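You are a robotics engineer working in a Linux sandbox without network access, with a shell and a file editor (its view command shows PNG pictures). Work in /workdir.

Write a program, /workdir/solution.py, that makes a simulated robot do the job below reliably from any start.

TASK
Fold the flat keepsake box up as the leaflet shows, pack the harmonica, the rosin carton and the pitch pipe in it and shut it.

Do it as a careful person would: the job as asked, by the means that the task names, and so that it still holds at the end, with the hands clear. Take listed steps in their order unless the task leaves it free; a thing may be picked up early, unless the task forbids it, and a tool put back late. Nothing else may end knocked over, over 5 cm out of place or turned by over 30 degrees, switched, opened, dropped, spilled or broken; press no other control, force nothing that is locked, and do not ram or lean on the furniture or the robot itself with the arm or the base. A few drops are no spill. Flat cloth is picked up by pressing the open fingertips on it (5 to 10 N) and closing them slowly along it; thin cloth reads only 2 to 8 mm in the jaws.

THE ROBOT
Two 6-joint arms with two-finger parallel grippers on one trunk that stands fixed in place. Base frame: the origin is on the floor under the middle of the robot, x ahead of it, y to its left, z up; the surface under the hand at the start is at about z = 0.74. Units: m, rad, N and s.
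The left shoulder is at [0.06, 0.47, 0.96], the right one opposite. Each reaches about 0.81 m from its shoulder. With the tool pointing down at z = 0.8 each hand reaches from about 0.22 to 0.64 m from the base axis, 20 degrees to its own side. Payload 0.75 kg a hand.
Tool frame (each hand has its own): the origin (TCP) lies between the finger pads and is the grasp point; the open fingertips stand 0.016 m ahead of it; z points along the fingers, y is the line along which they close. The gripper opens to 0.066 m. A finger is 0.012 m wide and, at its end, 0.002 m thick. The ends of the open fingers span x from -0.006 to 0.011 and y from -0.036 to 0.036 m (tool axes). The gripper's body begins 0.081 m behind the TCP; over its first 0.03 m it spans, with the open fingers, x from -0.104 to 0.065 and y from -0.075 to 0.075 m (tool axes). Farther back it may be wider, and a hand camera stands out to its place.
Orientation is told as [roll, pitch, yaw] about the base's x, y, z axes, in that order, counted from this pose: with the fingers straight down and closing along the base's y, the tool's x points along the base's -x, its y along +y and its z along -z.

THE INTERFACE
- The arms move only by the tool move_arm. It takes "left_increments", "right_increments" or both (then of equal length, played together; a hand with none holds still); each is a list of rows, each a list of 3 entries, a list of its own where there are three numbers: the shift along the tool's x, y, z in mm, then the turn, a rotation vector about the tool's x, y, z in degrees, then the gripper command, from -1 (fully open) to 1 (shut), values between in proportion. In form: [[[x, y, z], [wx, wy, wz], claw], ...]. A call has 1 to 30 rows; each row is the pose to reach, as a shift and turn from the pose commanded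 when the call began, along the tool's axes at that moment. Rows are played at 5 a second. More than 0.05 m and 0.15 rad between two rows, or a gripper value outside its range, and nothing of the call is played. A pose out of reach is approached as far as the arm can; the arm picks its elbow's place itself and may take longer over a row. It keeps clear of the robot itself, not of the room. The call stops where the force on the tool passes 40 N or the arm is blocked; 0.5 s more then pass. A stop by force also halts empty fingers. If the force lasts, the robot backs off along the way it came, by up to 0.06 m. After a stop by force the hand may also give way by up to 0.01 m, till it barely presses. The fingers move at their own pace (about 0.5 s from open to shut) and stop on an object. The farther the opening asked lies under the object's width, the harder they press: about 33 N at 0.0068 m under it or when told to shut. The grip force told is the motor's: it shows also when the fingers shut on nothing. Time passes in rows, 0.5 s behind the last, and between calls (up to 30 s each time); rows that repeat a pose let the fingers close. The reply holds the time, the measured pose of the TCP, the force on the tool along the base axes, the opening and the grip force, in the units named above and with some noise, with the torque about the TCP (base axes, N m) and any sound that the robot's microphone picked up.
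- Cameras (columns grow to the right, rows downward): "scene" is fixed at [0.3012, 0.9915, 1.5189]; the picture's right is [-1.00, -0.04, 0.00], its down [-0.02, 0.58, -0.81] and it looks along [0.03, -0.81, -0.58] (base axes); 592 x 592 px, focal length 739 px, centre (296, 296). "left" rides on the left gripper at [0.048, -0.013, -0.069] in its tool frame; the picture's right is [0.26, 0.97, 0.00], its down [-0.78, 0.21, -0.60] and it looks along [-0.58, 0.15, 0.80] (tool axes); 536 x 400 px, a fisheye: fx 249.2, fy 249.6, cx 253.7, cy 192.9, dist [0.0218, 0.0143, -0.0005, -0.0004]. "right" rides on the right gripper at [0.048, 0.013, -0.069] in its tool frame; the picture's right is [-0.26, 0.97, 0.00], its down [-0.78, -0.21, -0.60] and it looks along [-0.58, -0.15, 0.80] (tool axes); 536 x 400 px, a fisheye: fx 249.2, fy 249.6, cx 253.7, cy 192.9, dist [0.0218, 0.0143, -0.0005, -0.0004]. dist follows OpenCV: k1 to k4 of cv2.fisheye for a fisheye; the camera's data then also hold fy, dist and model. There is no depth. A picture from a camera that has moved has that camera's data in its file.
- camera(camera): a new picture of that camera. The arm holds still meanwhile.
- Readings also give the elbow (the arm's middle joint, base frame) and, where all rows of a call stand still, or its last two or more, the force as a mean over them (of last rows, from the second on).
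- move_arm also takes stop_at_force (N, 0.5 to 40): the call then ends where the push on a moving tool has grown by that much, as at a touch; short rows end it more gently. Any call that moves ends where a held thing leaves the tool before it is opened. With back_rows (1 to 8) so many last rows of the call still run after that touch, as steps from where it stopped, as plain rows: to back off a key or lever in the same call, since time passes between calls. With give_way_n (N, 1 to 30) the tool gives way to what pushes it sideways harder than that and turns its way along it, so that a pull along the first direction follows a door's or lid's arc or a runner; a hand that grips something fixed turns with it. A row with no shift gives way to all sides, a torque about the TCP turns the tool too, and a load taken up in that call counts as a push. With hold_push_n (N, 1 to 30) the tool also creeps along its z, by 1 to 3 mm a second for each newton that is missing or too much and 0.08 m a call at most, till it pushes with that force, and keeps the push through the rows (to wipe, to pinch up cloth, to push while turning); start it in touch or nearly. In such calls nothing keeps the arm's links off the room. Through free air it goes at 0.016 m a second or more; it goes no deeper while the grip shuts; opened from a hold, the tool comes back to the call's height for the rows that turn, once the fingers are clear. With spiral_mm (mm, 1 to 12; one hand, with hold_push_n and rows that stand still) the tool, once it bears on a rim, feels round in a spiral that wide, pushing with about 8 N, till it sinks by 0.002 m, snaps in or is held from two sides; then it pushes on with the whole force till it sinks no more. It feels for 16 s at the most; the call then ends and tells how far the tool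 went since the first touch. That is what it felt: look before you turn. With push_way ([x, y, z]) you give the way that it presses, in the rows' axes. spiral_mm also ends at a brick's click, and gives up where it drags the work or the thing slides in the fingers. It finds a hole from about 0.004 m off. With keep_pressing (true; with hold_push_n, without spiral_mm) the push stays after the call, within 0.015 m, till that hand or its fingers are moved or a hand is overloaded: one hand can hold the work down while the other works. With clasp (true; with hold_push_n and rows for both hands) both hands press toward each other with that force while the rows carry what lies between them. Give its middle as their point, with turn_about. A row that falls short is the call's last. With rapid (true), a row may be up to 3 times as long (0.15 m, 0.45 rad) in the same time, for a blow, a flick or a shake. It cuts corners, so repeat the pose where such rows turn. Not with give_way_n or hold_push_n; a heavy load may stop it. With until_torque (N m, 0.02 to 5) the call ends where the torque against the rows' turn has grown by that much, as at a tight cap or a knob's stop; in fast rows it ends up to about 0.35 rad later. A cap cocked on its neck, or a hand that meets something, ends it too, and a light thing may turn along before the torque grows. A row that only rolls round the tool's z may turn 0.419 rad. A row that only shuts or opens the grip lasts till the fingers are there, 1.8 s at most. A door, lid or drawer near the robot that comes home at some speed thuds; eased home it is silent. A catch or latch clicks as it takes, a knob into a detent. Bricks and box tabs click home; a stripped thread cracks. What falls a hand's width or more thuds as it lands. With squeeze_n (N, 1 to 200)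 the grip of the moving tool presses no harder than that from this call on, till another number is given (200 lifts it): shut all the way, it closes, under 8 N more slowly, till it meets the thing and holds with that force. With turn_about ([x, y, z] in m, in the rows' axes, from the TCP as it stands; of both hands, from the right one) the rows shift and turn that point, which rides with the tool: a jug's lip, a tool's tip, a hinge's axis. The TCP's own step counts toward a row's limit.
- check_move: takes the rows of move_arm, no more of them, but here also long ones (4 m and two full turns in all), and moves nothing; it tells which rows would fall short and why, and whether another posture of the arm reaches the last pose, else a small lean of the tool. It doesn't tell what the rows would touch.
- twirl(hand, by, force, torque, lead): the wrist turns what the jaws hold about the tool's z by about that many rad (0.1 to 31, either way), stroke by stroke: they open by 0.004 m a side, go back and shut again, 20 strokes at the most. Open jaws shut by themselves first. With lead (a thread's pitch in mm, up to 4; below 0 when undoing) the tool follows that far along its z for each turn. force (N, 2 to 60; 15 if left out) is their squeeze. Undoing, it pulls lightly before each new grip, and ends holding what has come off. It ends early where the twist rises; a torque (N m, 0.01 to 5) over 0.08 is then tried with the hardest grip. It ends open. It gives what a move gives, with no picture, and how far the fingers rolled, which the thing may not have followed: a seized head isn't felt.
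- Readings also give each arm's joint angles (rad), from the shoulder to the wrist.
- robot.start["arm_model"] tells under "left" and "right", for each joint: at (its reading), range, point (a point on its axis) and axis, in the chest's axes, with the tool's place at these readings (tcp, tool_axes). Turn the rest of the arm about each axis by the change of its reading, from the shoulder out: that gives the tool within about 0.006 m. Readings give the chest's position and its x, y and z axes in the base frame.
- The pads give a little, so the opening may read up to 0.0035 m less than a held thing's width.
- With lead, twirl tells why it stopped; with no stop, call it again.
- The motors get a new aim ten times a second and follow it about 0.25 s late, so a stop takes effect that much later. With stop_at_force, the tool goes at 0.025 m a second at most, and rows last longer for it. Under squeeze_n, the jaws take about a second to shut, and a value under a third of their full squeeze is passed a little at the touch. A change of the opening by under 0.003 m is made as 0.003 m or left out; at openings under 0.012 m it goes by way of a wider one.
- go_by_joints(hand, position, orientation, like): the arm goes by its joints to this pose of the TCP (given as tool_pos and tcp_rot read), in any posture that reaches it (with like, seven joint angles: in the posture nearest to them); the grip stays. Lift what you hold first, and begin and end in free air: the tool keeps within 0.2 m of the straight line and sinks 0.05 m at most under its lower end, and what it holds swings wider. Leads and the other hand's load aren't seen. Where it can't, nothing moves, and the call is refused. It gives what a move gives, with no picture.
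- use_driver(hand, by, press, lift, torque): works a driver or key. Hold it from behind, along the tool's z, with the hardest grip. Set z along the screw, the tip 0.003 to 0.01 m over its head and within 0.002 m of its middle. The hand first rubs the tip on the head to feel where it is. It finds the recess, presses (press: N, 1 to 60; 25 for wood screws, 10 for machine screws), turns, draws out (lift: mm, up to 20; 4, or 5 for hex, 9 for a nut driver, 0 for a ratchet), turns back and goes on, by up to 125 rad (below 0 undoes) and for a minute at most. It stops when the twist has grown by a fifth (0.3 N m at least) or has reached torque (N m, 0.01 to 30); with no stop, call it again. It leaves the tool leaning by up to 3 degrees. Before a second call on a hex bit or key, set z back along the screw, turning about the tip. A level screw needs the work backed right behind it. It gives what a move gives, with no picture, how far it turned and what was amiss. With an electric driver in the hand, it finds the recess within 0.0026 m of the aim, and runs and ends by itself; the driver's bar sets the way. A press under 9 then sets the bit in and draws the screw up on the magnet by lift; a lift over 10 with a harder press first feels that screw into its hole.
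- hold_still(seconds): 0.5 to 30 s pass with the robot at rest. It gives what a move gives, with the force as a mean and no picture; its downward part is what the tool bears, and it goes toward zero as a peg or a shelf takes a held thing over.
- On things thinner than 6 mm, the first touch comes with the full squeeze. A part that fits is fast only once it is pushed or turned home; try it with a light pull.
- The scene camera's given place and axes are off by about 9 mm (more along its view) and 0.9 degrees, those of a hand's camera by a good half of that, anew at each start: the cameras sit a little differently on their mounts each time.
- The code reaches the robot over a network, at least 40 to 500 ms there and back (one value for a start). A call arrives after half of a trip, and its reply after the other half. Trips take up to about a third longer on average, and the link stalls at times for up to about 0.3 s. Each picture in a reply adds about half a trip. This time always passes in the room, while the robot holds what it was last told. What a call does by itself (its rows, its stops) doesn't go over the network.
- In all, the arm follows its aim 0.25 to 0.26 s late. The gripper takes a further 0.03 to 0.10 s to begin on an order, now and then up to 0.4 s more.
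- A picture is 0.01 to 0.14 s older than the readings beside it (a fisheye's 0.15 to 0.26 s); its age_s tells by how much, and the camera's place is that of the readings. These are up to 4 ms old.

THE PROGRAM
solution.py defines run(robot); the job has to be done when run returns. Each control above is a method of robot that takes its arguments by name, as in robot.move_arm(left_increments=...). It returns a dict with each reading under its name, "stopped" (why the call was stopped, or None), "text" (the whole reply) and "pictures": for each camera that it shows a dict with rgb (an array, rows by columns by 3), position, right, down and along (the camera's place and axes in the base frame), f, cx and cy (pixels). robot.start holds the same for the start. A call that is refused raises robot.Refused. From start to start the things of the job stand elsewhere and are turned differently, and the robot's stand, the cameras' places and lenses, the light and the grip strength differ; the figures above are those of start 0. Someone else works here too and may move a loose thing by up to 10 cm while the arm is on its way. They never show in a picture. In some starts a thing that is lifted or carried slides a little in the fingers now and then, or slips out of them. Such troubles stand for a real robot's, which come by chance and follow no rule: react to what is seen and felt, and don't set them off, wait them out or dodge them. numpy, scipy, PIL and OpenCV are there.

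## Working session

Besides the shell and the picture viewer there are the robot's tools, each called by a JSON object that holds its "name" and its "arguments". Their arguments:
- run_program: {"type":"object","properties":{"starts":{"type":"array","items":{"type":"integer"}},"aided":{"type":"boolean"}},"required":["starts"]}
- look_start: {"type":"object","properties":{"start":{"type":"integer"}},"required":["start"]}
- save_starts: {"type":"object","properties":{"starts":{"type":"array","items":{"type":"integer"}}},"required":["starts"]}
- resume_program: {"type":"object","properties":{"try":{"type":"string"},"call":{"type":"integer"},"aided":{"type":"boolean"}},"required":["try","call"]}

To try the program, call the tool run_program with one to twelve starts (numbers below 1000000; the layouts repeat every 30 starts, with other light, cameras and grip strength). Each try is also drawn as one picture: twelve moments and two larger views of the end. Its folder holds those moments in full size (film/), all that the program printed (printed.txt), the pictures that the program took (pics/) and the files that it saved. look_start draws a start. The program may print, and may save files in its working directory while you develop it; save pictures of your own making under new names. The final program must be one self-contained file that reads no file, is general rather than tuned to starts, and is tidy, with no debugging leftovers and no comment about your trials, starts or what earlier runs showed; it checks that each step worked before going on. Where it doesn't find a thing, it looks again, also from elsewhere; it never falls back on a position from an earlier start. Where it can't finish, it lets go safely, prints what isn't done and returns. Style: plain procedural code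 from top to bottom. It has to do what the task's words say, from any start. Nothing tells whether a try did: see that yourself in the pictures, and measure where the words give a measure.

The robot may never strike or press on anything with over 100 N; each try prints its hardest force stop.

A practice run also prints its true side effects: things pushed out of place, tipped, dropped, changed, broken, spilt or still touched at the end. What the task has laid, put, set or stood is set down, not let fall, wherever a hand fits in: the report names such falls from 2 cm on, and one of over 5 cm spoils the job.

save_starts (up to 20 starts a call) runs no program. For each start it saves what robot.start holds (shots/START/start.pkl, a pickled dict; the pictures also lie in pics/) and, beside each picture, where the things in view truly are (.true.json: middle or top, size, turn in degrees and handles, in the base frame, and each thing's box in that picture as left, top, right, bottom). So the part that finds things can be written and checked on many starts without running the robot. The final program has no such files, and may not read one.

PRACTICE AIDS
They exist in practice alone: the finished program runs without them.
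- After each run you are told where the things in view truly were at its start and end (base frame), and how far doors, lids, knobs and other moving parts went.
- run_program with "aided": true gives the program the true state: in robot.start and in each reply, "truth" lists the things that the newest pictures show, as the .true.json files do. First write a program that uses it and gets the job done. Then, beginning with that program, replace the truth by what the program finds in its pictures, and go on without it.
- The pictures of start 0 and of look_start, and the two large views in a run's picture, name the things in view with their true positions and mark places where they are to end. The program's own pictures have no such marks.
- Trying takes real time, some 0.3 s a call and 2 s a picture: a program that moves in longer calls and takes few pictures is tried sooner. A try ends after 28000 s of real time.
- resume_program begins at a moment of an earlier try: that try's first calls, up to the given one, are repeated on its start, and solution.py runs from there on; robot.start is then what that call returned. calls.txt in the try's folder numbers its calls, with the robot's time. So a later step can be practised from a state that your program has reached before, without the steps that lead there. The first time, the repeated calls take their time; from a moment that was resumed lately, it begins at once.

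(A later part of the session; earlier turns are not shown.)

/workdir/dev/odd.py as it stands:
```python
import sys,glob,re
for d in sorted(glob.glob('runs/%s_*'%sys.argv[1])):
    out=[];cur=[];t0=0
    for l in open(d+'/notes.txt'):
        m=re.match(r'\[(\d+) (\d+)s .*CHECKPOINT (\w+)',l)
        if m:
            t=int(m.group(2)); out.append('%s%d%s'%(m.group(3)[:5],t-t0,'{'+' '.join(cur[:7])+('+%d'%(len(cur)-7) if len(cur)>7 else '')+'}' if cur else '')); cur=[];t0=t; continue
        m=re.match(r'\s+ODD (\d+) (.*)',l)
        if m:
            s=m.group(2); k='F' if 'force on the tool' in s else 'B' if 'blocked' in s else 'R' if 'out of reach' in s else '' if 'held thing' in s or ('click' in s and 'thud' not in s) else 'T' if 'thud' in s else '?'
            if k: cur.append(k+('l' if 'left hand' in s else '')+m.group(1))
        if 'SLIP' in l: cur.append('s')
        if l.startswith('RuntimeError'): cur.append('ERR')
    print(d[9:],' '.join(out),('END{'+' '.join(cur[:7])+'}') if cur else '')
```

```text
Trouble in shutting the lid: the lid does not stay shut.
FAILED shut TooLong()

start 40: the program ran to its end; ended at 2473 s after 1355 calls; force stops 1, the hardest at 40 N; side effects: none; picture: runs/078_start40/film.png
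truly, at the start (base frame, m): flat keepsake box middle [0.458, 0.008, 0.741], turned 176.0 degrees; harmonica middle [0.444, 0.322, 0.749], turned 102.0 degrees; flat keepsake box inside top [0.458, 0.007, 0.743], turned 176.0 degrees; rosin carton middle [0.363, 0.372, 0.749], turned 84.0 degrees; pitch pipe middle [0.283, 0.211, 0.748], turned -172.0 degrees; flat keepsake box right side middle [0.341, 0.017, 0.741], turned to 0.0 degrees (shut 90.0, open 0.0); flat keepsake box right back ear middle [0.332, -0.104, 0.741], turned to 0.0 degrees (shut 90.0, open 0.0); flat keepsake box right front ear middle [0.351, 0.139, 0.741], turned to -0.0 degrees (shut 90.0, open 0.0); flat keepsake box back wall middle [0.449, -0.113, 0.741], turned to -0.0 degrees (shut 90.0, open 0.0); flat keepsake box inner wall middle [0.472, 0.188, 0.741], turned to 0.0 degrees (shut 90.0, open 0.0); flat keepsake box front wall middle [0.467, 0.13, 0.741], turned to -0.0 degrees (shut 90.0, open 0.0); flat keepsake box wall top middle [0.47, 0.159, 0.741], turned to -0.0 degrees (shut 90.0, open 0.0); flat keepsake box right lid wing middle [0.333, -0.226, 0.741], turned to 0.0 degrees (shut 90.0, open 0.0); flat keepsake box lid middle [0.44, -0.23, 0.741], turned to 0.0 degrees (shut 90.0, open 0.0); flat keepsake box left side middle [0.575, 0.0, 0.741], turned to 0.0 degrees (shut 90.0, open 0.0); flat keepsake box left back ear middle [0.566, -0.122, 0.741], turned to 0.0 degrees (shut 90.0, open 0.0)
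truly, at the end (base frame, m): flat keepsake box middle [0.365, -0.018, 0.741], turned -179.0 degrees; harmonica middle [0.396, -0.022, 0.752], turned 97.0 degrees; flat keepsake box inside top [0.365, -0.02, 0.743], turned -179.0 degrees; rosin carton middle [0.343, -0.074, 0.752], turned 94.0 degrees; pitch pipe middle [0.33, 0.009, 0.751], turned 165.0 degrees; flat keepsake box lid flap middle [0.367, -0.241, 0.944], turned to 70.7 degrees (shut 90.0, open 0.0); flat keepsake box right lid wing middle [0.27, -0.193, 0.863], turned to 60.4 degrees (shut 90.0, open 0.0); flat keepsake box lid middle [0.367, -0.204, 0.85], turned to 18.6 degrees (shut 90.0, open 0.0); flat keepsake box left lid wing middle [0.464, -0.191, 0.862], turned to 58.0 degrees (shut 90.0, open 0.0); flat keepsake box wall top middle [0.364, 0.076, 0.793], turned to 85.6 degrees (shut 90.0, open 0.0); flat keepsake box right front ear middle [0.301, 0.075, 0.768], turned to 89.6 degrees (shut 90.0, open 0.0); flat keepsake box front wall middle [0.364, 0.079, 0.767], turned to 89.4 degrees (shut 90.0, open 0.0); flat keepsake box inner wall middle [0.364, 0.072, 0.768], turned to 93.6 degrees (shut 90.0, open 0.0); flat keepsake box back wall middle [0.366, -0.135, 0.757], turned to 38.4 degrees (shut 90.0, open 0.0); flat keepsake box right back ear middle [0.302, -0.109, 0.768], turned to 96.0 degrees (shut 90.0, open 0.0); flat keepsake box right side middle [0.273, -0.019, 0.767], turned to 88.9 degrees (shut 90.0, open 0.0)
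truly, parts that move: flat keepsake box right side turns from 90 (shut) to 0 (open) degrees: 0 at the start, 0 to 159.4 on the way, 88.9 at the end; flat keepsake box right back ear turns from 90 (shut) to 0 (open) degrees: 0 at the start, -74.9 to 172 on the way, 96 at the end; flat keepsake box right front ear turns from 90 (shut) to 0 (open) degrees: -0 at the start, -75 to 103.1 on the way, 89.6 at the end; flat keepsake box back wall turns from 90 (shut) to 0 (open) degrees: -0 at the start, -1.5 to 90.4 on the way, 38.4 at the end; flat keepsake box inner wall turns from 90 (shut) to 0 (open) degrees: 0 at the start, -0.2 to 123.5 on the way, 93.6 at the end; flat keepsake box front wall turns from 90 (shut) to 0 (open) degrees: -0 at the start, -0.5 to 90.6 on the way, 89.4 at the end; flat keepsake box wall top turns from 90 (shut) to 0 (open) degrees: -0 at the start, -0.1 to 91.1 on the way, 85.6 at the end; flat keepsake box right lid wing turns from 90 (shut) to 0 (open) degrees: 0 at the start, 0 to 118.6 on the way, 60.4 at the end
Trouble in shutting the lid: the box was lost from sight.
Trouble in shutting the lid: the box was lost from sight.
Trouble in shutting the lid: the box was lost from sight.
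GAVE UP shut

start 42: the program ran to its end; ended at 193 s after 134 calls; force stops 0; side effects: none; picture: runs/078_start42/film.png
truly, at the start (base frame, m): flat keepsake box middle [0.31, -0.047, 0.741], turned -146.0 degrees; harmonica middle [0.48, 0.153, 0.749], turned 68.0 degrees; flat keepsake box inside top [0.311, -0.049, 0.743], turned -146.0 degrees; rosin carton middle [0.387, 0.316, 0.749], turned 28.0 degrees; pitch pipe middle [0.274, 0.313, 0.748], turned 2.0 degrees; flat keepsake box front wall middle [0.241, 0.054, 0.741], turned to -0.0 degrees (shut 90.0, open 0.0); flat keepsake box right side middle [0.213, -0.113, 0.741], turned to 0.0 degrees (shut 90.0, open 0.0); flat keepsake box wall top middle [0.225, 0.078, 0.741], turned to -0.0 degrees (shut 90.0, open 0.0); flat keepsake box left side middle [0.407, 0.019, 0.741], turned to 0.0 degrees (shut 90.0, open 0.0); flat keepsake box right front ear middle [0.144, -0.011, 0.741], turned to -0.0 degrees (shut 90.0, open 0.0); flat keepsake box inner wall middle [0.209, 0.101, 0.741], turned to 0.0 degrees (shut 90.0, open 0.0); flat keepsake box back wall middle [0.378, -0.148, 0.741], turned to -0.0 degrees (shut 90.0, open 0.0); flat keepsake box left front ear middle [0.338, 0.12, 0.741], turned to -0.0 degrees (shut 90.0, open 0.0); flat keepsake box right back ear middle [0.281, -0.214, 0.741], turned to 0.0 degrees (shut 90.0, open 0.0); flat keepsake box left back ear middle [0.475, -0.082, 0.741], turned to 0.0 degrees (shut 90.0, open 0.0); flat keepsake box lid middle [0.444, -0.245, 0.741], turned to 0.0 degrees (shut 90.0, open 0.0)
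truly, at the end (base frame, m): flat keepsake box middle [0.31, -0.047, 0.741], turned -146.0 degrees; harmonica middle [0.48, 0.153, 0.749], turned 68.0 degrees; flat keepsake box inside top [0.311, -0.049, 0.743], turned -146.0 degrees; rosin carton middle [0.387, 0.316, 0.749], turned 28.0 degrees; pitch pipe middle [0.274, 0.313, 0.748], turned 2.0 degrees; flat keepsake box right lid wing middle [0.357, -0.308, 0.741], turned to 0.0 degrees (shut 90.0, open 0.0); flat keepsake box left front ear middle [0.338, 0.12, 0.741], turned to -0.0 degrees (shut 90.0, open 0.0); flat keepsake box right back ear middle [0.281, -0.214, 0.741], turned to 0.0 degrees (shut 90.0, open 0.0); flat keepsake box lid flap middle [0.507, -0.338, 0.741], turned to 0.0 degrees (shut 90.0, open 0.0); flat keepsake box inner wall middle [0.209, 0.101, 0.741], turned to 0.0 degrees (shut 90.0, open 0.0); flat keepsake box lid middle [0.444, -0.245, 0.741], turned to 0.0 degrees (shut 90.0, open 0.0); flat keepsake box wall top middle [0.225, 0.078, 0.741], turned to -0.0 degrees (shut 90.0, open 0.0); flat keepsake box front wall middle [0.241, 0.054, 0.741], turned to -0.0 degrees (shut 90.0, open 0.0); flat keepsake box back wall middle [0.378, -0.148, 0.741], turned to -0.0 degrees (shut 90.0, open 0.0); flat keepsake box left side middle [0.407, 0.019, 0.741], turned to 0.0 degrees (shut 90.0, open 0.0); flat keepsake box right side middle [0.213, -0.113, 0.741], turned to 0.0 degrees (shut 90.0, open 0.0)
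truly, parts that move: flat keepsake box front wall turns from 90 (shut) to 0 (open) degrees: -0 at the start, -0 to -0 on the way, -0 at the end; flat keepsake box right side turns from 90 (shut) to 0 (open) degrees: 0 at the start, 0 to 0 on the way, 0 at the end; flat keepsake box wall top turns from 90 (shut) to 0 (open) degrees: -0 at the start, -0 to -0 on the way, -0 at the end; flat keepsake box left side turns from 90 (shut) to 0 (open) degrees: 0 at the start, 0 to 0 on the way, 0 at the end; flat keepsake box right front ear turns from 90 (shut) to 0 (open) degrees: -0 at the start, -0 to -0 on the way, -0 at the end; flat keepsake box inner wall turns from 90 (shut) to 0 (open) degrees: 0 at the start, 0 to 0 on the way, 0 at the end; flat keepsake box back wall turns from 90 (shut) to 0 (open) degrees: -0 at the start, -0 to -0 on the way, -0 at the end; flat keepsake box left front ear turns from 90 (shut) to 0 (open) degrees: -0 at the start, -0 to -0 on the way, -0 at the end
Trouble in finding the flat box: the left camera does not see the flat box well enough.
FAILED calibrate KeyError('right')

start 44: the program ran to its end; ended at 1564 s after 892 calls; force stops 11, the hardest at 40 N; side effects: none; picture: runs/078_start44/film.png
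truly, at the start (base frame, m): flat keepsake box middle [0.288, -0.046, 0.741], turned -172.0 degrees; harmonica middle [0.395, 0.23, 0.749], turned 17.0 degrees; flat keepsake box inside top [0.288, -0.047, 0.743], turned -172.0 degrees; rosin carton middle [0.274, 0.344, 0.749], turned -95.0 degrees; pitch pipe middle [0.535, 0.23, 0.748], turned 86.0 degrees; flat keepsake box front wall middle [0.272, 0.076, 0.741], turned to -0.0 degrees (shut 90.0, open 0.0); flat keepsake box wall top middle [0.268, 0.104, 0.741], turned to -0.0 degrees (shut 90.0, open 0.0); flat keepsake box inner wall middle [0.264, 0.132, 0.741], turned to 0.0 degrees (shut 90.0, open 0.0); flat keepsake box left side middle [0.404, -0.03, 0.741], turned to 0.0 degrees (shut 90.0, open 0.0); flat keepsake box left front ear middle [0.388, 0.091, 0.741], turned to -0.0 degrees (shut 90.0, open 0.0); flat keepsake box right side middle [0.172, -0.061, 0.741], turned to 0.0 degrees (shut 90.0, open 0.0); flat keepsake box right front ear middle [0.156, 0.06, 0.741], turned to -0.0 degrees (shut 90.0, open 0.0); flat keepsake box back wall middle [0.304, -0.167, 0.741], turned to -0.0 degrees (shut 90.0, open 0.0); flat keepsake box left back ear middle [0.42, -0.151, 0.741], turned to 0.0 degrees (shut 90.0, open 0.0); flat keepsake box right back ear middle [0.188, -0.182, 0.741], turned to 0.0 degrees (shut 90.0, open 0.0); flat keepsake box lid middle [0.32, -0.283, 0.741], turned to 0.0 degrees (shut 90.0, open 0.0)
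truly, at the end (base frame, m): flat keepsake box middle [0.408, -0.233, 0.742], turned -178.0 degrees; harmonica middle [0.395, 0.23, 0.749], turned 17.0 degrees; flat keepsake box inside top [0.408, -0.234, 0.743], turned -178.0 degrees; rosin carton middle [0.274, 0.344, 0.749], turned -95.0 degrees; pitch pipe middle [0.535, 0.23, 0.748], turned 86.0 degrees; flat keepsake box right side middle [0.291, -0.238, 0.742], turned to 0.0 degrees (shut 90.0, open 0.0); flat keepsake box right back ear middle [0.296, -0.359, 0.742], turned to 0.4 degrees (shut 90.0, open 0.0); flat keepsake box right front ear middle [0.286, -0.115, 0.742], turned to 0.3 degrees (shut 90.0, open 0.0); flat keepsake box back wall middle [0.413, -0.355, 0.742], turned to 0.0 degrees (shut 90.0, open 0.0); flat keepsake box left side middle [0.5, -0.229, 0.767], turned to 88.3 degrees (shut 90.0, open 0.0); flat keepsake box front wall middle [0.403, -0.111, 0.742], turned to 0.2 degrees (shut 90.0, open 0.0); flat keepsake box wall top middle [0.401, -0.082, 0.742], turned to -0.1 degrees (shut 90.0, open 0.0); flat keepsake box right lid wing middle [0.311, -0.48, 0.742], turned to 0.1 degrees (shut 90.0, open 0.0); flat keepsake box left back ear middle [0.522, -0.344, 0.766], turned to -37.8 degrees (shut 90.0, open 0.0); flat keepsake box inner wall middle [0.4, -0.053, 0.742], turned to 0.0 degrees (shut 90.0, open 0.0); flat keepsake box left front ear middle [0.513, -0.112, 0.766], turned to -37.5 degrees (shut 90.0, open 0.0)
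truly, parts that move: flat keepsake box front wall turns from 90 (shut) to 0 (open) degrees: -0 at the start, -0 to 0.4 on the way, 0.2 at the end; flat keepsake box wall top turns from 90 (shut) to 0 (open) degrees: -0 at the start, -0.1 to -0 on the way, -0.1 at the end; flat keepsake box inner wall turns from 90 (shut) to 0 (open) degrees: 0 at the start, 0 to 0.1 on the way, 0 at the end; flat keepsake box left side turns from 90 (shut) to 0 (open) degrees: 0 at the start, 0 to 161.2 on the way, 88.3 at the end; flat keepsake box left front ear turns from 90 (shut) to 0 (open) degrees: -0 at the start, -78.5 to 0.5 on the way, -37.5 at the end; flat keepsake box right side turns from 90 (shut) to 0 (open) degrees: 0 at the start, 0 to 9.9 on the way, 0 at the end; flat keepsake box right front ear turns from 90 (shut) to 0 (open) degrees: -0 at the start, -0 to 0.6 on the way, 0.3 at the end; flat keepsake box back wall turns from 90 (shut) to 0 (open) degrees: -0 at the start, -0.9 to 0.2 on the way, 0 at the end
FAILED near TooLong()

start 47: the program ran to its end; ended at 2753 s after 1440 calls; force stops 4, the hardest at 44 N; side effects: none; picture: runs/078_start47/film.png
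truly, at the start (base frame, m): flat keepsake box middle [0.303, -0.132, 0.741], turned 165.0 degrees; harmonica middle [0.401, 0.162, 0.749], turned 164.0 degrees; flat keepsake box inside top [0.303, -0.134, 0.743], turned 165.0 degrees; rosin carton middle [0.276, 0.132, 0.749], turned -49.0 degrees; pitch pipe middle [0.276, 0.237, 0.748], turned 131.0 degrees; flat keepsake box inner wall middle [0.35, 0.042, 0.741], turned to 0.0 degrees (shut 90.0, open 0.0); flat keepsake box left side middle [0.416, -0.162, 0.741], turned to 0.0 degrees (shut 90.0, open 0.0); flat keepsake box front wall middle [0.335, -0.014, 0.741], turned to -0.0 degrees (shut 90.0, open 0.0); flat keepsake box wall top middle [0.342, 0.014, 0.741], turned to -0.0 degrees (shut 90.0, open 0.0); flat keepsake box left front ear middle [0.448, -0.044, 0.741], turned to -0.0 degrees (shut 90.0, open 0.0); flat keepsake box right side middle [0.19, -0.102, 0.741], turned to 0.0 degrees (shut 90.0, open 0.0); flat keepsake box back wall middle [0.271, -0.25, 0.741], turned to -0.0 degrees (shut 90.0, open 0.0); flat keepsake box right front ear middle [0.222, 0.017, 0.741], turned to -0.0 degrees (shut 90.0, open 0.0); flat keepsake box left back ear middle [0.384, -0.28, 0.741], turned to 0.0 degrees (shut 90.0, open 0.0); flat keepsake box right back ear middle [0.158, -0.219, 0.741], turned to 0.0 degrees (shut 90.0, open 0.0); flat keepsake box lid middle [0.241, -0.363, 0.741], turned to 0.0 degrees (shut 90.0, open 0.0)
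truly, at the end (base frame, m): flat keepsake box middle [0.304, -0.022, 0.741], turned -170.0 degrees; harmonica middle [0.346, -0.021, 0.752], turned 106.0 degrees; flat keepsake box inside top [0.304, -0.024, 0.743], turned -170.0 degrees; rosin carton middle [0.297, -0.072, 0.752], turned -83.0 degrees; pitch pipe middle [0.277, -0.006, 0.751], turned 120.0 degrees; flat keepsake box left side middle [0.395, -0.007, 0.767], turned to 88.4 degrees (shut 90.0, open 0.0); flat keepsake box left back ear middle [0.382, -0.1, 0.768], turned to 97.9 degrees (shut 90.0, open 0.0); flat keepsake box left front ear middle [0.351, 0.08, 0.768], turned to 89.9 degrees (shut 90.0, open 0.0); flat keepsake box back wall middle [0.323, -0.136, 0.759], turned to 43.3 degrees (shut 90.0, open 0.0); flat keepsake box inner wall middle [0.289, 0.066, 0.769], turned to 103.2 degrees (shut 90.0, open 0.0); flat keepsake box wall top middle [0.289, 0.07, 0.793], turned to 75.8 degrees (shut 90.0, open 0.0); flat keepsake box front wall middle [0.288, 0.073, 0.767], turned to 89.7 degrees (shut 90.0, open 0.0); flat keepsake box left lid wing middle [0.427, -0.161, 0.87], turned to 56.2 degrees (shut 90.0, open 0.0); flat keepsake box right back ear middle [0.256, -0.122, 0.768], turned to 95.3 degrees (shut 90.0, open 0.0); flat keepsake box right side middle [0.213, -0.037, 0.767], turned to 88.4 degrees (shut 90.0, open 0.0); flat keepsake box lid middle [0.332, -0.191, 0.86], turned to 22.8 degrees (shut 90.0, open 0.0)
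truly, parts that move: flat keepsake box inner wall turns from 90 (shut) to 0 (open) degrees: 0 at the start, 0 to 125.6 on the way, 103.2 at the end; flat keepsake box left side turns from 90 (shut) to 0 (open) degrees: 0 at the start, 0 to 151.2 on the way, 88.4 at the end; flat keepsake box front wall turns from 90 (shut) to 0 (open) degrees: -0 at the start, -1.6 to 90.8 on the way, 89.7 at the end; flat keepsake box wall top turns from 90 (shut) to 0 (open) degrees: -0 at the start, -0.2 to 89.4 on the way, 75.8 at the end; flat keepsake box left front ear turns from 90 (shut) to 0 (open) degrees: -0 at the start, -43.4 to 103.6 on the way, 89.9 at the end; flat keepsake box right side turns from 90 (shut) to 0 (open) degrees: 0 at the start, 0 to 154.5 on the way, 88.4 at the end; flat keepsake box back wall turns from 90 (shut) to 0 (open) degrees: -0 at the start, -1 to 91.2 on the way, 43.3 at the end; flat keepsake box right front ear turns from 90 (shut) to 0 (open) degrees: -0 at the start, -55.2 to 105.6 on the way, 89.9 at the end
Trouble in shutting the lid: the box was lost from sight.
Trouble in shutting the lid: the box was lost from sight.
FAILED shut TooLong()

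start 48: the program ran to its end; ended at 1384 s after 815 calls; force stops 11, the hardest at 40 N; side effects: none; picture: runs/078_start48/film.png
truly, at the start (base frame, m): flat keepsake box middle [0.431, -0.128, 0.741], turned -159.0 degrees; harmonica middle [0.535, 0.369, 0.749], turned 29.0 degrees; flat keepsake box inside top [0.432, -0.13, 0.743], turned -159.0 degrees; rosin carton middle [0.407, 0.137, 0.749], turned -97.0 degrees; pitch pipe middle [0.45, 0.216, 0.748], turned -113.0 degrees; flat keepsake box right side middle [0.322, -0.171, 0.741], turned to 0.0 degrees (shut 90.0, open 0.0); flat keepsake box right front ear middle [0.278, -0.057, 0.741], turned to -0.0 degrees (shut 90.0, open 0.0); flat keepsake box front wall middle [0.386, -0.014, 0.741], turned to -0.0 degrees (shut 90.0, open 0.0); flat keepsake box wall top middle [0.376, 0.013, 0.741], turned to -0.0 degrees (shut 90.0, open 0.0); flat keepsake box right back ear middle [0.367, -0.284, 0.741], turned to 0.0 degrees (shut 90.0, open 0.0); flat keepsake box inner wall middle [0.366, 0.039, 0.741], turned to 0.0 degrees (shut 90.0, open 0.0); flat keepsake box back wall middle [0.476, -0.242, 0.741], turned to -0.0 degrees (shut 90.0, open 0.0); flat keepsake box left front ear middle [0.495, 0.029, 0.741], turned to -0.0 degrees (shut 90.0, open 0.0); flat keepsake box left side middle [0.54, -0.085, 0.741], turned to 0.0 degrees (shut 90.0, open 0.0); flat keepsake box left back ear middle [0.585, -0.199, 0.741], turned to 0.0 degrees (shut 90.0, open 0.0); flat keepsake box right lid wing middle [0.42, -0.393, 0.741], turned to 0.0 degrees (shut 90.0, open 0.0)
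truly, at the end (base frame, m): flat keepsake box middle [0.412, -0.239, 0.742], turned 180.0 degrees; harmonica middle [0.535, 0.369, 0.749], turned 29.0 degrees; flat keepsake box inside top [0.412, -0.241, 0.743], turned 180.0 degrees; rosin carton middle [0.407, 0.137, 0.749], turned -97.0 degrees; pitch pipe middle [0.45, 0.216, 0.748], turned -113.0 degrees; flat keepsake box left side middle [0.504, -0.24, 0.767], turned to 88.1 degrees (shut 90.0, open 0.0); flat keepsake box right side middle [0.294, -0.239, 0.742], turned to 0.6 degrees (shut 90.0, open 0.0); flat keepsake box back wall middle [0.412, -0.362, 0.742], turned to -0.0 degrees (shut 90.0, open 0.0); flat keepsake box right back ear middle [0.295, -0.361, 0.742], turned to 0.1 degrees (shut 90.0, open 0.0); flat keepsake box left back ear middle [0.519, -0.357, 0.767], turned to -32.0 degrees (shut 90.0, open 0.0); flat keepsake box front wall middle [0.412, -0.117, 0.742], turned to -0.0 degrees (shut 90.0, open 0.0); flat keepsake box right front ear middle [0.295, -0.117, 0.742], turned to 0.2 degrees (shut 90.0, open 0.0); flat keepsake box left front ear middle [0.52, -0.121, 0.767], turned to -31.7 degrees (shut 90.0, open 0.0); flat keepsake box wall top middle [0.412, -0.088, 0.742], turned to -0.0 degrees (shut 90.0, open 0.0); flat keepsake box inner wall middle [0.412, -0.06, 0.742], turned to 0.0 degrees (shut 90.0, open 0.0); flat keepsake box lid middle [0.411, -0.479, 0.741], turned to 0.0 degrees (shut 90.0, open 0.0)
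truly, parts that move: flat keepsake box right side turns from 90 (shut) to 0 (open) degrees: 0 at the start, 0 to 6.2 on the way, 0.6 at the end; flat keepsake box right front ear turns from 90 (shut) to 0 (open) degrees: -0 at the start, -0 to 0.3 on the way, 0.2 at the end; flat keepsake box front wall turns from 90 (shut) to 0 (open) degrees: -0 at the start, -0 to 0.4 on the way, -0 at the end; flat keepsake box wall top turns from 90 (shut) to 0 (open) degrees: -0 at the start, -0.1 to -0 on the way, -0 at the end; flat keepsake box right back ear turns from 90 (shut) to 0 (open) degrees: 0 at the start, 0 to 0.2 on the way, 0.1 at the end; flat keepsake box inner wall turns from 90 (shut) to 0 (open) degrees: 0 at the start, 0 to 0.1 on the way, 0 at the end; flat keepsake box back wall turns from 90 (shut) to 0 (open) degrees: -0 at the start, -0.7 to 0.4 on the way, -0 at the end; flat keepsake box left front ear turns from 90 (shut) to 0 (open) degrees: -0 at the start, -62.6 to 0.1 on the way, -31.7 at the end
FAILED near TooLong()

start 53: the program ran to its end; ended at 2891 s after 1588 calls; force stops 2, the hardest at 40 N; side effects: none; picture: runs/078_start53/film.png
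truly, at the start (base frame, m): flat keepsake box middle [0.43, -0.183, 0.741], turned -171.0 degrees; harmonica middle [0.451, 0.116, 0.749], turned 175.0 degrees; flat keepsake box inside top [0.431, -0.185, 0.743], turned -171.0 degrees; rosin carton middle [0.441, 0.191, 0.749], turned 66.0 degrees; pitch pipe middle [0.319, 0.179, 0.748], turned -51.0 degrees; flat keepsake box right front ear middle [0.296, -0.08, 0.741], turned to -0.0 degrees (shut 90.0, open 0.0); flat keepsake box right side middle [0.314, -0.201, 0.741], turned to 0.0 degrees (shut 90.0, open 0.0); flat keepsake box front wall middle [0.412, -0.063, 0.741], turned to -0.0 degrees (shut 90.0, open 0.0); flat keepsake box wall top middle [0.408, -0.034, 0.741], turned to -0.0 degrees (shut 90.0, open 0.0); flat keepsake box inner wall middle [0.404, -0.006, 0.741], turned to 0.0 degrees (shut 90.0, open 0.0); flat keepsake box right back ear middle [0.333, -0.321, 0.741], turned to 0.0 degrees (shut 90.0, open 0.0); flat keepsake box back wall middle [0.449, -0.304, 0.741], turned to -0.0 degrees (shut 90.0, open 0.0); flat keepsake box left front ear middle [0.528, -0.045, 0.741], turned to -0.0 degrees (shut 90.0, open 0.0); flat keepsake box left side middle [0.546, -0.166, 0.741], turned to 0.0 degrees (shut 90.0, open 0.0); flat keepsake box left back ear middle [0.564, -0.286, 0.741], turned to 0.0 degrees (shut 90.0, open 0.0); flat keepsake box right lid wing middle [0.361, -0.439, 0.741], turned to 0.0 degrees (shut 90.0, open 0.0)
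truly, at the end (base frame, m): flat keepsake box middle [0.368, -0.042, 0.741], turned -162.0 degrees; harmonica middle [0.396, 0.002, 0.752], turned 116.0 degrees; flat keepsake box inside top [0.368, -0.043, 0.743], turned -162.0 degrees; rosin carton middle [0.36, -0.104, 0.752], turned 108.0 degrees; pitch pipe middle [0.316, -0.025, 0.751], turned -54.0 degrees; flat keepsake box wall top middle [0.339, 0.047, 0.793], turned to 81.2 degrees (shut 90.0, open 0.0); flat keepsake box inner wall middle [0.34, 0.044, 0.768], turned to 97.9 degrees (shut 90.0, open 0.0); flat keepsake box front wall middle [0.338, 0.051, 0.767], turned to 89.5 degrees (shut 90.0, open 0.0); flat keepsake box left front ear middle [0.399, 0.066, 0.768], turned to 89.6 degrees (shut 90.0, open 0.0); flat keepsake box right side middle [0.28, -0.069, 0.767], turned to 89.6 degrees (shut 90.0, open 0.0); flat keepsake box left side middle [0.455, -0.014, 0.767], turned to 88.9 degrees (shut 90.0, open 0.0); flat keepsake box lid flap middle [0.437, -0.261, 0.924], turned to 84.2 degrees (shut 90.0, open 0.0); flat keepsake box left back ear middle [0.456, -0.108, 0.768], turned to 95.9 degrees (shut 90.0, open 0.0); flat keepsake box right back ear middle [0.335, -0.147, 0.767], turned to 94.9 degrees (shut 90.0, open 0.0); flat keepsake box right lid wing middle [0.327, -0.251, 0.845], turned to 40.5 degrees (shut 90.0, open 0.0); flat keepsake box back wall middle [0.404, -0.157, 0.75], turned to 19.9 degrees (shut 90.0, open 0.0)
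truly, parts that move: flat keepsake box right front ear turns from 90 (shut) to 0 (open) degrees: -0 at the start, -50.9 to 103.7 on the way, 89.6 at the end; flat keepsake box right side turns from 90 (shut) to 0 (open) degrees: 0 at the start, 0 to 152.1 on the way, 89.6 at the end; flat keepsake box front wall turns from 90 (shut) to 0 (open) degrees: -0 at the start, -1.4 to 91.1 on the way, 89.5 at the end; flat keepsake box wall top turns from 90 (shut) to 0 (open) degrees: -0 at the start, -0.1 to 88.7 on the way, 81.2 at the end; flat keepsake box inner wall turns from 90 (shut) to 0 (open) degrees: 0 at the start, 0 to 124.1 on the way, 97.9 at the end; flat keepsake box right back ear turns from 90 (shut) to 0 (open) degrees: 0 at the start, -50.9 to 172 on the way, 94.9 at the end; flat keepsake box back wall turns from 90 (shut) to 0 (open) degrees: -0 at the start, -1.7 to 90.9 on the way, 19.9 at the end; flat keepsake box left front ear turns from 90 (shut) to 0 (open) degrees: -0 at the start, -72 to 103.5 on the way, 89.6 at the end
Trouble in shutting the lid: the lid does not stay shut.
FAILED shut TooLong()

start 56: the program ran to its end; ended at 2956 s after 1609 calls; force stops 5, the hardest at 41 N; side effects: none; picture: runs/078_start56/film.png
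truly, at the start (base frame, m): flat keepsake box middle [0.302, -0.053, 0.741], turned 170.0 degrees; harmonica middle [0.463, 0.222, 0.749], turned -74.0 degrees; flat keepsake box inside top [0.301, -0.055, 0.743], turned 170.0 degrees; rosin carton middle [0.312, 0.389, 0.749], turned -82.0 degrees; pitch pipe middle [0.37, 0.265, 0.748], turned 66.0 degrees; flat keepsake box front wall middle [0.323, 0.067, 0.741], turned to -0.0 degrees (shut 90.0, open 0.0); flat keepsake box right side middle [0.186, -0.033, 0.741], turned to 0.0 degrees (shut 90.0, open 0.0); flat keepsake box wall top middle [0.328, 0.096, 0.741], turned to -0.0 degrees (shut 90.0, open 0.0); flat keepsake box right front ear middle [0.207, 0.088, 0.741], turned to -0.0 degrees (shut 90.0, open 0.0); flat keepsake box left side middle [0.417, -0.073, 0.741], turned to 0.0 degrees (shut 90.0, open 0.0); flat keepsake box inner wall middle [0.333, 0.124, 0.741], turned to 0.0 degrees (shut 90.0, open 0.0); flat keepsake box back wall middle [0.28, -0.173, 0.741], turned to -0.0 degrees (shut 90.0, open 0.0); flat keepsake box left front ear middle [0.438, 0.047, 0.741], turned to -0.0 degrees (shut 90.0, open 0.0); flat keepsake box right back ear middle [0.165, -0.153, 0.741], turned to 0.0 degrees (shut 90.0, open 0.0); flat keepsake box left back ear middle [0.396, -0.193, 0.741], turned to 0.0 degrees (shut 90.0, open 0.0); flat keepsake box lid middle [0.26, -0.289, 0.741], turned to 0.0 degrees (shut 90.0, open 0.0)
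truly, at the end (base frame, m): flat keepsake box middle [0.363, 0.003, 0.741], turned -174.0 degrees; harmonica middle [0.387, 0.008, 0.752], turned -63.0 degrees; flat keepsake box inside top [0.363, 0.001, 0.743], turned -174.0 degrees; rosin carton middle [0.341, -0.041, 0.752], turned -88.0 degrees; pitch pipe middle [0.305, 0.026, 0.751], turned 32.0 degrees; flat keepsake box lid flap middle [0.388, -0.257, 0.903], turned to 88.8 degrees (shut 90.0, open 0.0); flat keepsake box right lid wing middle [0.287, -0.205, 0.84], turned to 65.0 degrees (shut 90.0, open 0.0); flat keepsake box wall top middle [0.354, 0.096, 0.793], turned to 85.5 degrees (shut 90.0, open 0.0); flat keepsake box lid middle [0.383, -0.206, 0.824], turned to 22.6 degrees (shut 90.0, open 0.0); flat keepsake box inner wall middle [0.354, 0.092, 0.768], turned to 93.7 degrees (shut 90.0, open 0.0); flat keepsake box front wall middle [0.353, 0.099, 0.767], turned to 89.5 degrees (shut 90.0, open 0.0); flat keepsake box right side middle [0.272, -0.006, 0.767], turned to 90.1 degrees (shut 90.0, open 0.0); flat keepsake box left side middle [0.454, 0.012, 0.767], turned to 89.0 degrees (shut 90.0, open 0.0); flat keepsake box left front ear middle [0.416, 0.102, 0.768], turned to 89.6 degrees (shut 90.0, open 0.0); flat keepsake box right back ear middle [0.309, -0.093, 0.767], turned to 96.5 degrees (shut 90.0, open 0.0); flat keepsake box left back ear middle [0.435, -0.081, 0.768], turned to 94.9 degrees (shut 90.0, open 0.0)
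truly, parts that move: flat keepsake box front wall turns from 90 (shut) to 0 (open) degrees: -0 at the start, -1.3 to 90.5 on the way, 89.5 at the end; flat keepsake box right side turns from 90 (shut) to 0 (open) degrees: 0 at the start, 0 to 159 on the way, 90.1 at the end; flat keepsake box wall top turns from 90 (shut) to 0 (open) degrees: -0 at the start, -0.1 to 89.7 on the way, 85.5 at the end; flat keepsake box right front ear turns from 90 (shut) to 0 (open) degrees: -0 at the start, -71.9 to 104.6 on the way, 89.6 at the end; flat keepsake box left side turns from 90 (shut) to 0 (open) degrees: 0 at the start, 0 to 157.7 on the way, 89 at the end; flat keepsake box inner wall turns from 90 (shut) to 0 (open) degrees: 0 at the start, -0.1 to 122.8 on the way, 93.7 at the end; flat keepsake box back wall turns from 90 (shut) to 0 (open) degrees: -0 at the start, -1.4 to 90.6 on the way, 67.8 at the end; flat keepsake box left front ear turns from 90 (shut) to 0 (open) degrees: -0 at the start, -70.1 to 104.1 on the way, 89.6 at the end
Trouble in shutting the lid: the lid does not stay shut.
FAILED shut TooLong()

start 58: the program ran to its end; ended at 3994 s after 2080 calls; force stops 15, the hardest at 62 N; side effects: none; picture: runs/078_start58/film.png
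truly, at the start (base frame, m): flat keepsake box middle [0.415, -0.15, 0.741], turned 168.0 degrees; harmonica middle [0.434, 0.286, 0.749], turned -112.0 degrees; flat keepsake box inside top [0.415, -0.151, 0.743], turned 168.0 degrees; rosin carton middle [0.428, 0.164, 0.749], turned -114.0 degrees; pitch pipe middle [0.29, 0.163, 0.748], turned 153.0 degrees; flat keepsake box right side middle [0.3, -0.125, 0.741], turned to 0.0 degrees (shut 90.0, open 0.0); flat keepsake box right front ear middle [0.326, -0.005, 0.741], turned to -0.0 degrees (shut 90.0, open 0.0); flat keepsake box front wall middle [0.441, -0.03, 0.741], turned to -0.0 degrees (shut 90.0, open 0.0); flat keepsake box wall top middle [0.447, -0.002, 0.741], turned to -0.0 degrees (shut 90.0, open 0.0); flat keepsake box inner wall middle [0.453, 0.026, 0.741], turned to 0.0 degrees (shut 90.0, open 0.0); flat keepsake box right back ear middle [0.275, -0.244, 0.741], turned to 0.0 degrees (shut 90.0, open 0.0); flat keepsake box back wall middle [0.389, -0.269, 0.741], turned to -0.0 degrees (shut 90.0, open 0.0); flat keepsake box left side middle [0.53, -0.174, 0.741], turned to 0.0 degrees (shut 90.0, open 0.0); flat keepsake box left front ear middle [0.555, -0.054, 0.741], turned to -0.0 degrees (shut 90.0, open 0.0); flat keepsake box left back ear middle [0.504, -0.293, 0.741], turned to 0.0 degrees (shut 90.0, open 0.0); flat keepsake box right lid wing middle [0.259, -0.364, 0.741], turned to 0.0 degrees (shut 90.0, open 0.0)
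truly, at the end (base frame, m): flat keepsake box middle [0.29, 0.008, 0.741], turned -177.0 degrees; harmonica middle [0.347, 0.01, 0.752], turned -81.0 degrees; flat keepsake box inside top [0.29, 0.006, 0.743], turned -177.0 degrees; rosin carton middle [0.276, -0.033, 0.752], turned -104.0 degrees; pitch pipe middle [0.275, 0.038, 0.751], turned 123.0 degrees; flat keepsake box lid flap middle [0.299, -0.18, 0.955], turned to 84.7 degrees (shut 90.0, open 0.0); flat keepsake box lid middle [0.298, -0.162, 0.861], turned to 22.9 degrees (shut 90.0, open 0.0); flat keepsake box wall top middle [0.286, 0.101, 0.793], turned to 75.1 degrees (shut 90.0, open 0.0); flat keepsake box right lid wing middle [0.199, -0.153, 0.87], turned to 56.1 degrees (shut 90.0, open 0.0); flat keepsake box left lid wing middle [0.396, -0.144, 0.87], turned to 56.1 degrees (shut 90.0, open 0.0); flat keepsake box inner wall middle [0.286, 0.097, 0.769], turned to 103.9 degrees (shut 90.0, open 0.0); flat keepsake box front wall middle [0.286, 0.104, 0.767], turned to 89.7 degrees (shut 90.0, open 0.0); flat keepsake box right side middle [0.198, 0.004, 0.767], turned to 88.4 degrees (shut 90.0, open 0.0); flat keepsake box left side middle [0.383, 0.012, 0.767], turned to 88.4 degrees (shut 90.0, open 0.0); flat keepsake box right back ear middle [0.231, -0.085, 0.768], turned to 96.1 degrees (shut 90.0, open 0.0); flat keepsake box left back ear middle [0.358, -0.079, 0.768], turned to 97.1 degrees (shut 90.0, open 0.0)
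truly, parts that move: flat keepsake box right side turns from 90 (shut) to 0 (open) degrees: 0 at the start, 0 to 150.8 on the way, 88.4 at the end; flat keepsake box right front ear turns from 90 (shut) to 0 (open) degrees: -0 at the start, -41.6 to 105 on the way, 89.9 at the end; flat keepsake box front wall turns from 90 (shut) to 0 (open) degrees: -0 at the start, -1.7 to 90.7 on the way, 89.7 at the end; flat keepsake box wall top turns from 90 (shut) to 0 (open) degrees: -0 at the start, -0.1 to 92.2 on the way, 75.1 at the end; flat keepsake box inner wall turns from 90 (shut) to 0 (open) degrees: 0 at the start, 0 to 123.7 on the way, 103.9 at the end; flat keepsake box right back ear turns from 90 (shut) to 0 (open) degrees: 0 at the start, -41.5 to 172 on the way, 96.1 at the end; flat keepsake box back wall turns from 90 (shut) to 0 (open) degrees: -0 at the start, -1.8 to 91.7 on the way, 43.5 at the end; flat keepsake box left side turns from 90 (shut) to 0 (open) degrees: 0 at the start, 0 to 149 on the way, 88.4 at the end
Trouble in shutting the lid: the box was lost from sight.
FAILED shut TooLong()

start 59: the program ran to its end; ended at 3224 s after 1517 calls; force stops 10, the hardest at 54 N; side effects: none; picture: runs/078_start59/film.png
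truly, at the start (base frame, m): flat keepsake box middle [0.396, -0.224, 0.741], turned 149.0 degrees; harmonica middle [0.529, 0.192, 0.749], turned -8.0 degrees; flat keepsake box inside top [0.395, -0.226, 0.743], turned 149.0 degrees; rosin carton middle [0.288, 0.107, 0.749], turned 131.0 degrees; pitch pipe middle [0.398, 0.121, 0.748], turned -25.0 degrees; flat keepsake box right side middle [0.295, -0.165, 0.741], turned to 0.0 degrees (shut 90.0, open 0.0); flat keepsake box back wall middle [0.333, -0.329, 0.741], turned to -0.0 degrees (shut 90.0, open 0.0); flat keepsake box right back ear middle [0.233, -0.269, 0.741], turned to 0.0 degrees (shut 90.0, open 0.0); flat keepsake box front wall middle [0.458, -0.119, 0.741], turned to -0.0 degrees (shut 90.0, open 0.0); flat keepsake box left side middle [0.496, -0.284, 0.741], turned to 0.0 degrees (shut 90.0, open 0.0); flat keepsake box right front ear middle [0.357, -0.059, 0.741], turned to -0.0 degrees (shut 90.0, open 0.0); flat keepsake box wall top middle [0.473, -0.094, 0.741], turned to -0.0 degrees (shut 90.0, open 0.0); flat keepsake box left back ear middle [0.434, -0.389, 0.741], turned to 0.0 degrees (shut 90.0, open 0.0); flat keepsake box inner wall middle [0.487, -0.07, 0.741], turned to 0.0 degrees (shut 90.0, open 0.0); flat keepsake box left front ear middle [0.559, -0.179, 0.741], turned to -0.0 degrees (shut 90.0, open 0.0); flat keepsake box lid middle [0.274, -0.43, 0.741], turned to 0.0 degrees (shut 90.0, open 0.0)
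truly, at the end (base frame, m): flat keepsake box middle [0.365, -0.04, 0.741], turned -163.0 degrees; harmonica middle [0.353, -0.058, 0.752], turned -83.0 degrees; flat keepsake box inside top [0.366, -0.042, 0.743], turned -163.0 degrees; rosin carton middle [0.308, -0.099, 0.752], turned 107.0 degrees; pitch pipe middle [0.294, -0.02, 0.751], turned -13.0 degrees; flat keepsake box left side middle [0.453, -0.013, 0.767], turned to 88.7 degrees (shut 90.0, open 0.0); flat keepsake box left back ear middle [0.452, -0.105, 0.768], turned to 101.4 degrees (shut 90.0, open 0.0); flat keepsake box left front ear middle [0.398, 0.068, 0.768], turned to 89.8 degrees (shut 90.0, open 0.0); flat keepsake box back wall middle [0.401, -0.156, 0.749], turned to 17.5 degrees (shut 90.0, open 0.0); flat keepsake box left lid wing middle [0.507, -0.151, 0.853], turned to 34.9 degrees (shut 90.0, open 0.0); flat keepsake box inner wall middle [0.339, 0.046, 0.768], turned to 96.0 degrees (shut 90.0, open 0.0); flat keepsake box wall top middle [0.338, 0.049, 0.793], turned to 83.1 degrees (shut 90.0, open 0.0); flat keepsake box front wall middle [0.337, 0.053, 0.767], turned to 89.5 degrees (shut 90.0, open 0.0); flat keepsake box right back ear middle [0.331, -0.144, 0.768], turned to 97.2 degrees (shut 90.0, open 0.0); flat keepsake box lid middle [0.412, -0.192, 0.848], turned to 63.9 degrees (shut 90.0, open 0.0); flat keepsake box right side middle [0.277, -0.067, 0.767], turned to 89.0 degrees (shut 90.0, open 0.0)
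truly, parts that move: flat keepsake box right side turns from 90 (shut) to 0 (open) degrees: 0 at the start, 0 to 151.3 on the way, 89 at the end; flat keepsake box back wall turns from 90 (shut) to 0 (open) degrees: -0 at the start, -1.2 to 90.7 on the way, 17.5 at the end; flat keepsake box right back ear turns from 90 (shut) to 0 (open) degrees: 0 at the start, -49 to 172 on the way, 97.2 at the end; flat keepsake box front wall turns from 90 (shut) to 0 (open) degrees: -0 at the start, -2.3 to 91.5 on the way, 89.5 at the end; flat keepsake box left side turns from 90 (shut) to 0 (open) degrees: 0 at the start, 0 to 156.3 on the way, 88.7 at the end; flat keepsake box right front ear turns from 90 (shut) to 0 (open) degrees: -0 at the start, -49 to 104.4 on the way, 89.6 at the end; flat keepsake box wall top turns from 90 (shut) to 0 (open) degrees: -0 at the start, -0.1 to 90.8 on the way, 83.1 at the end; flat keepsake box left back ear turns from 90 (shut) to 0 (open) degrees: 0 at the start, -66.8 to 172 on the way, 101.4 at the end
Trouble in shutting the lid: the box was lost from sight.
FAILED shut TooLong()
```

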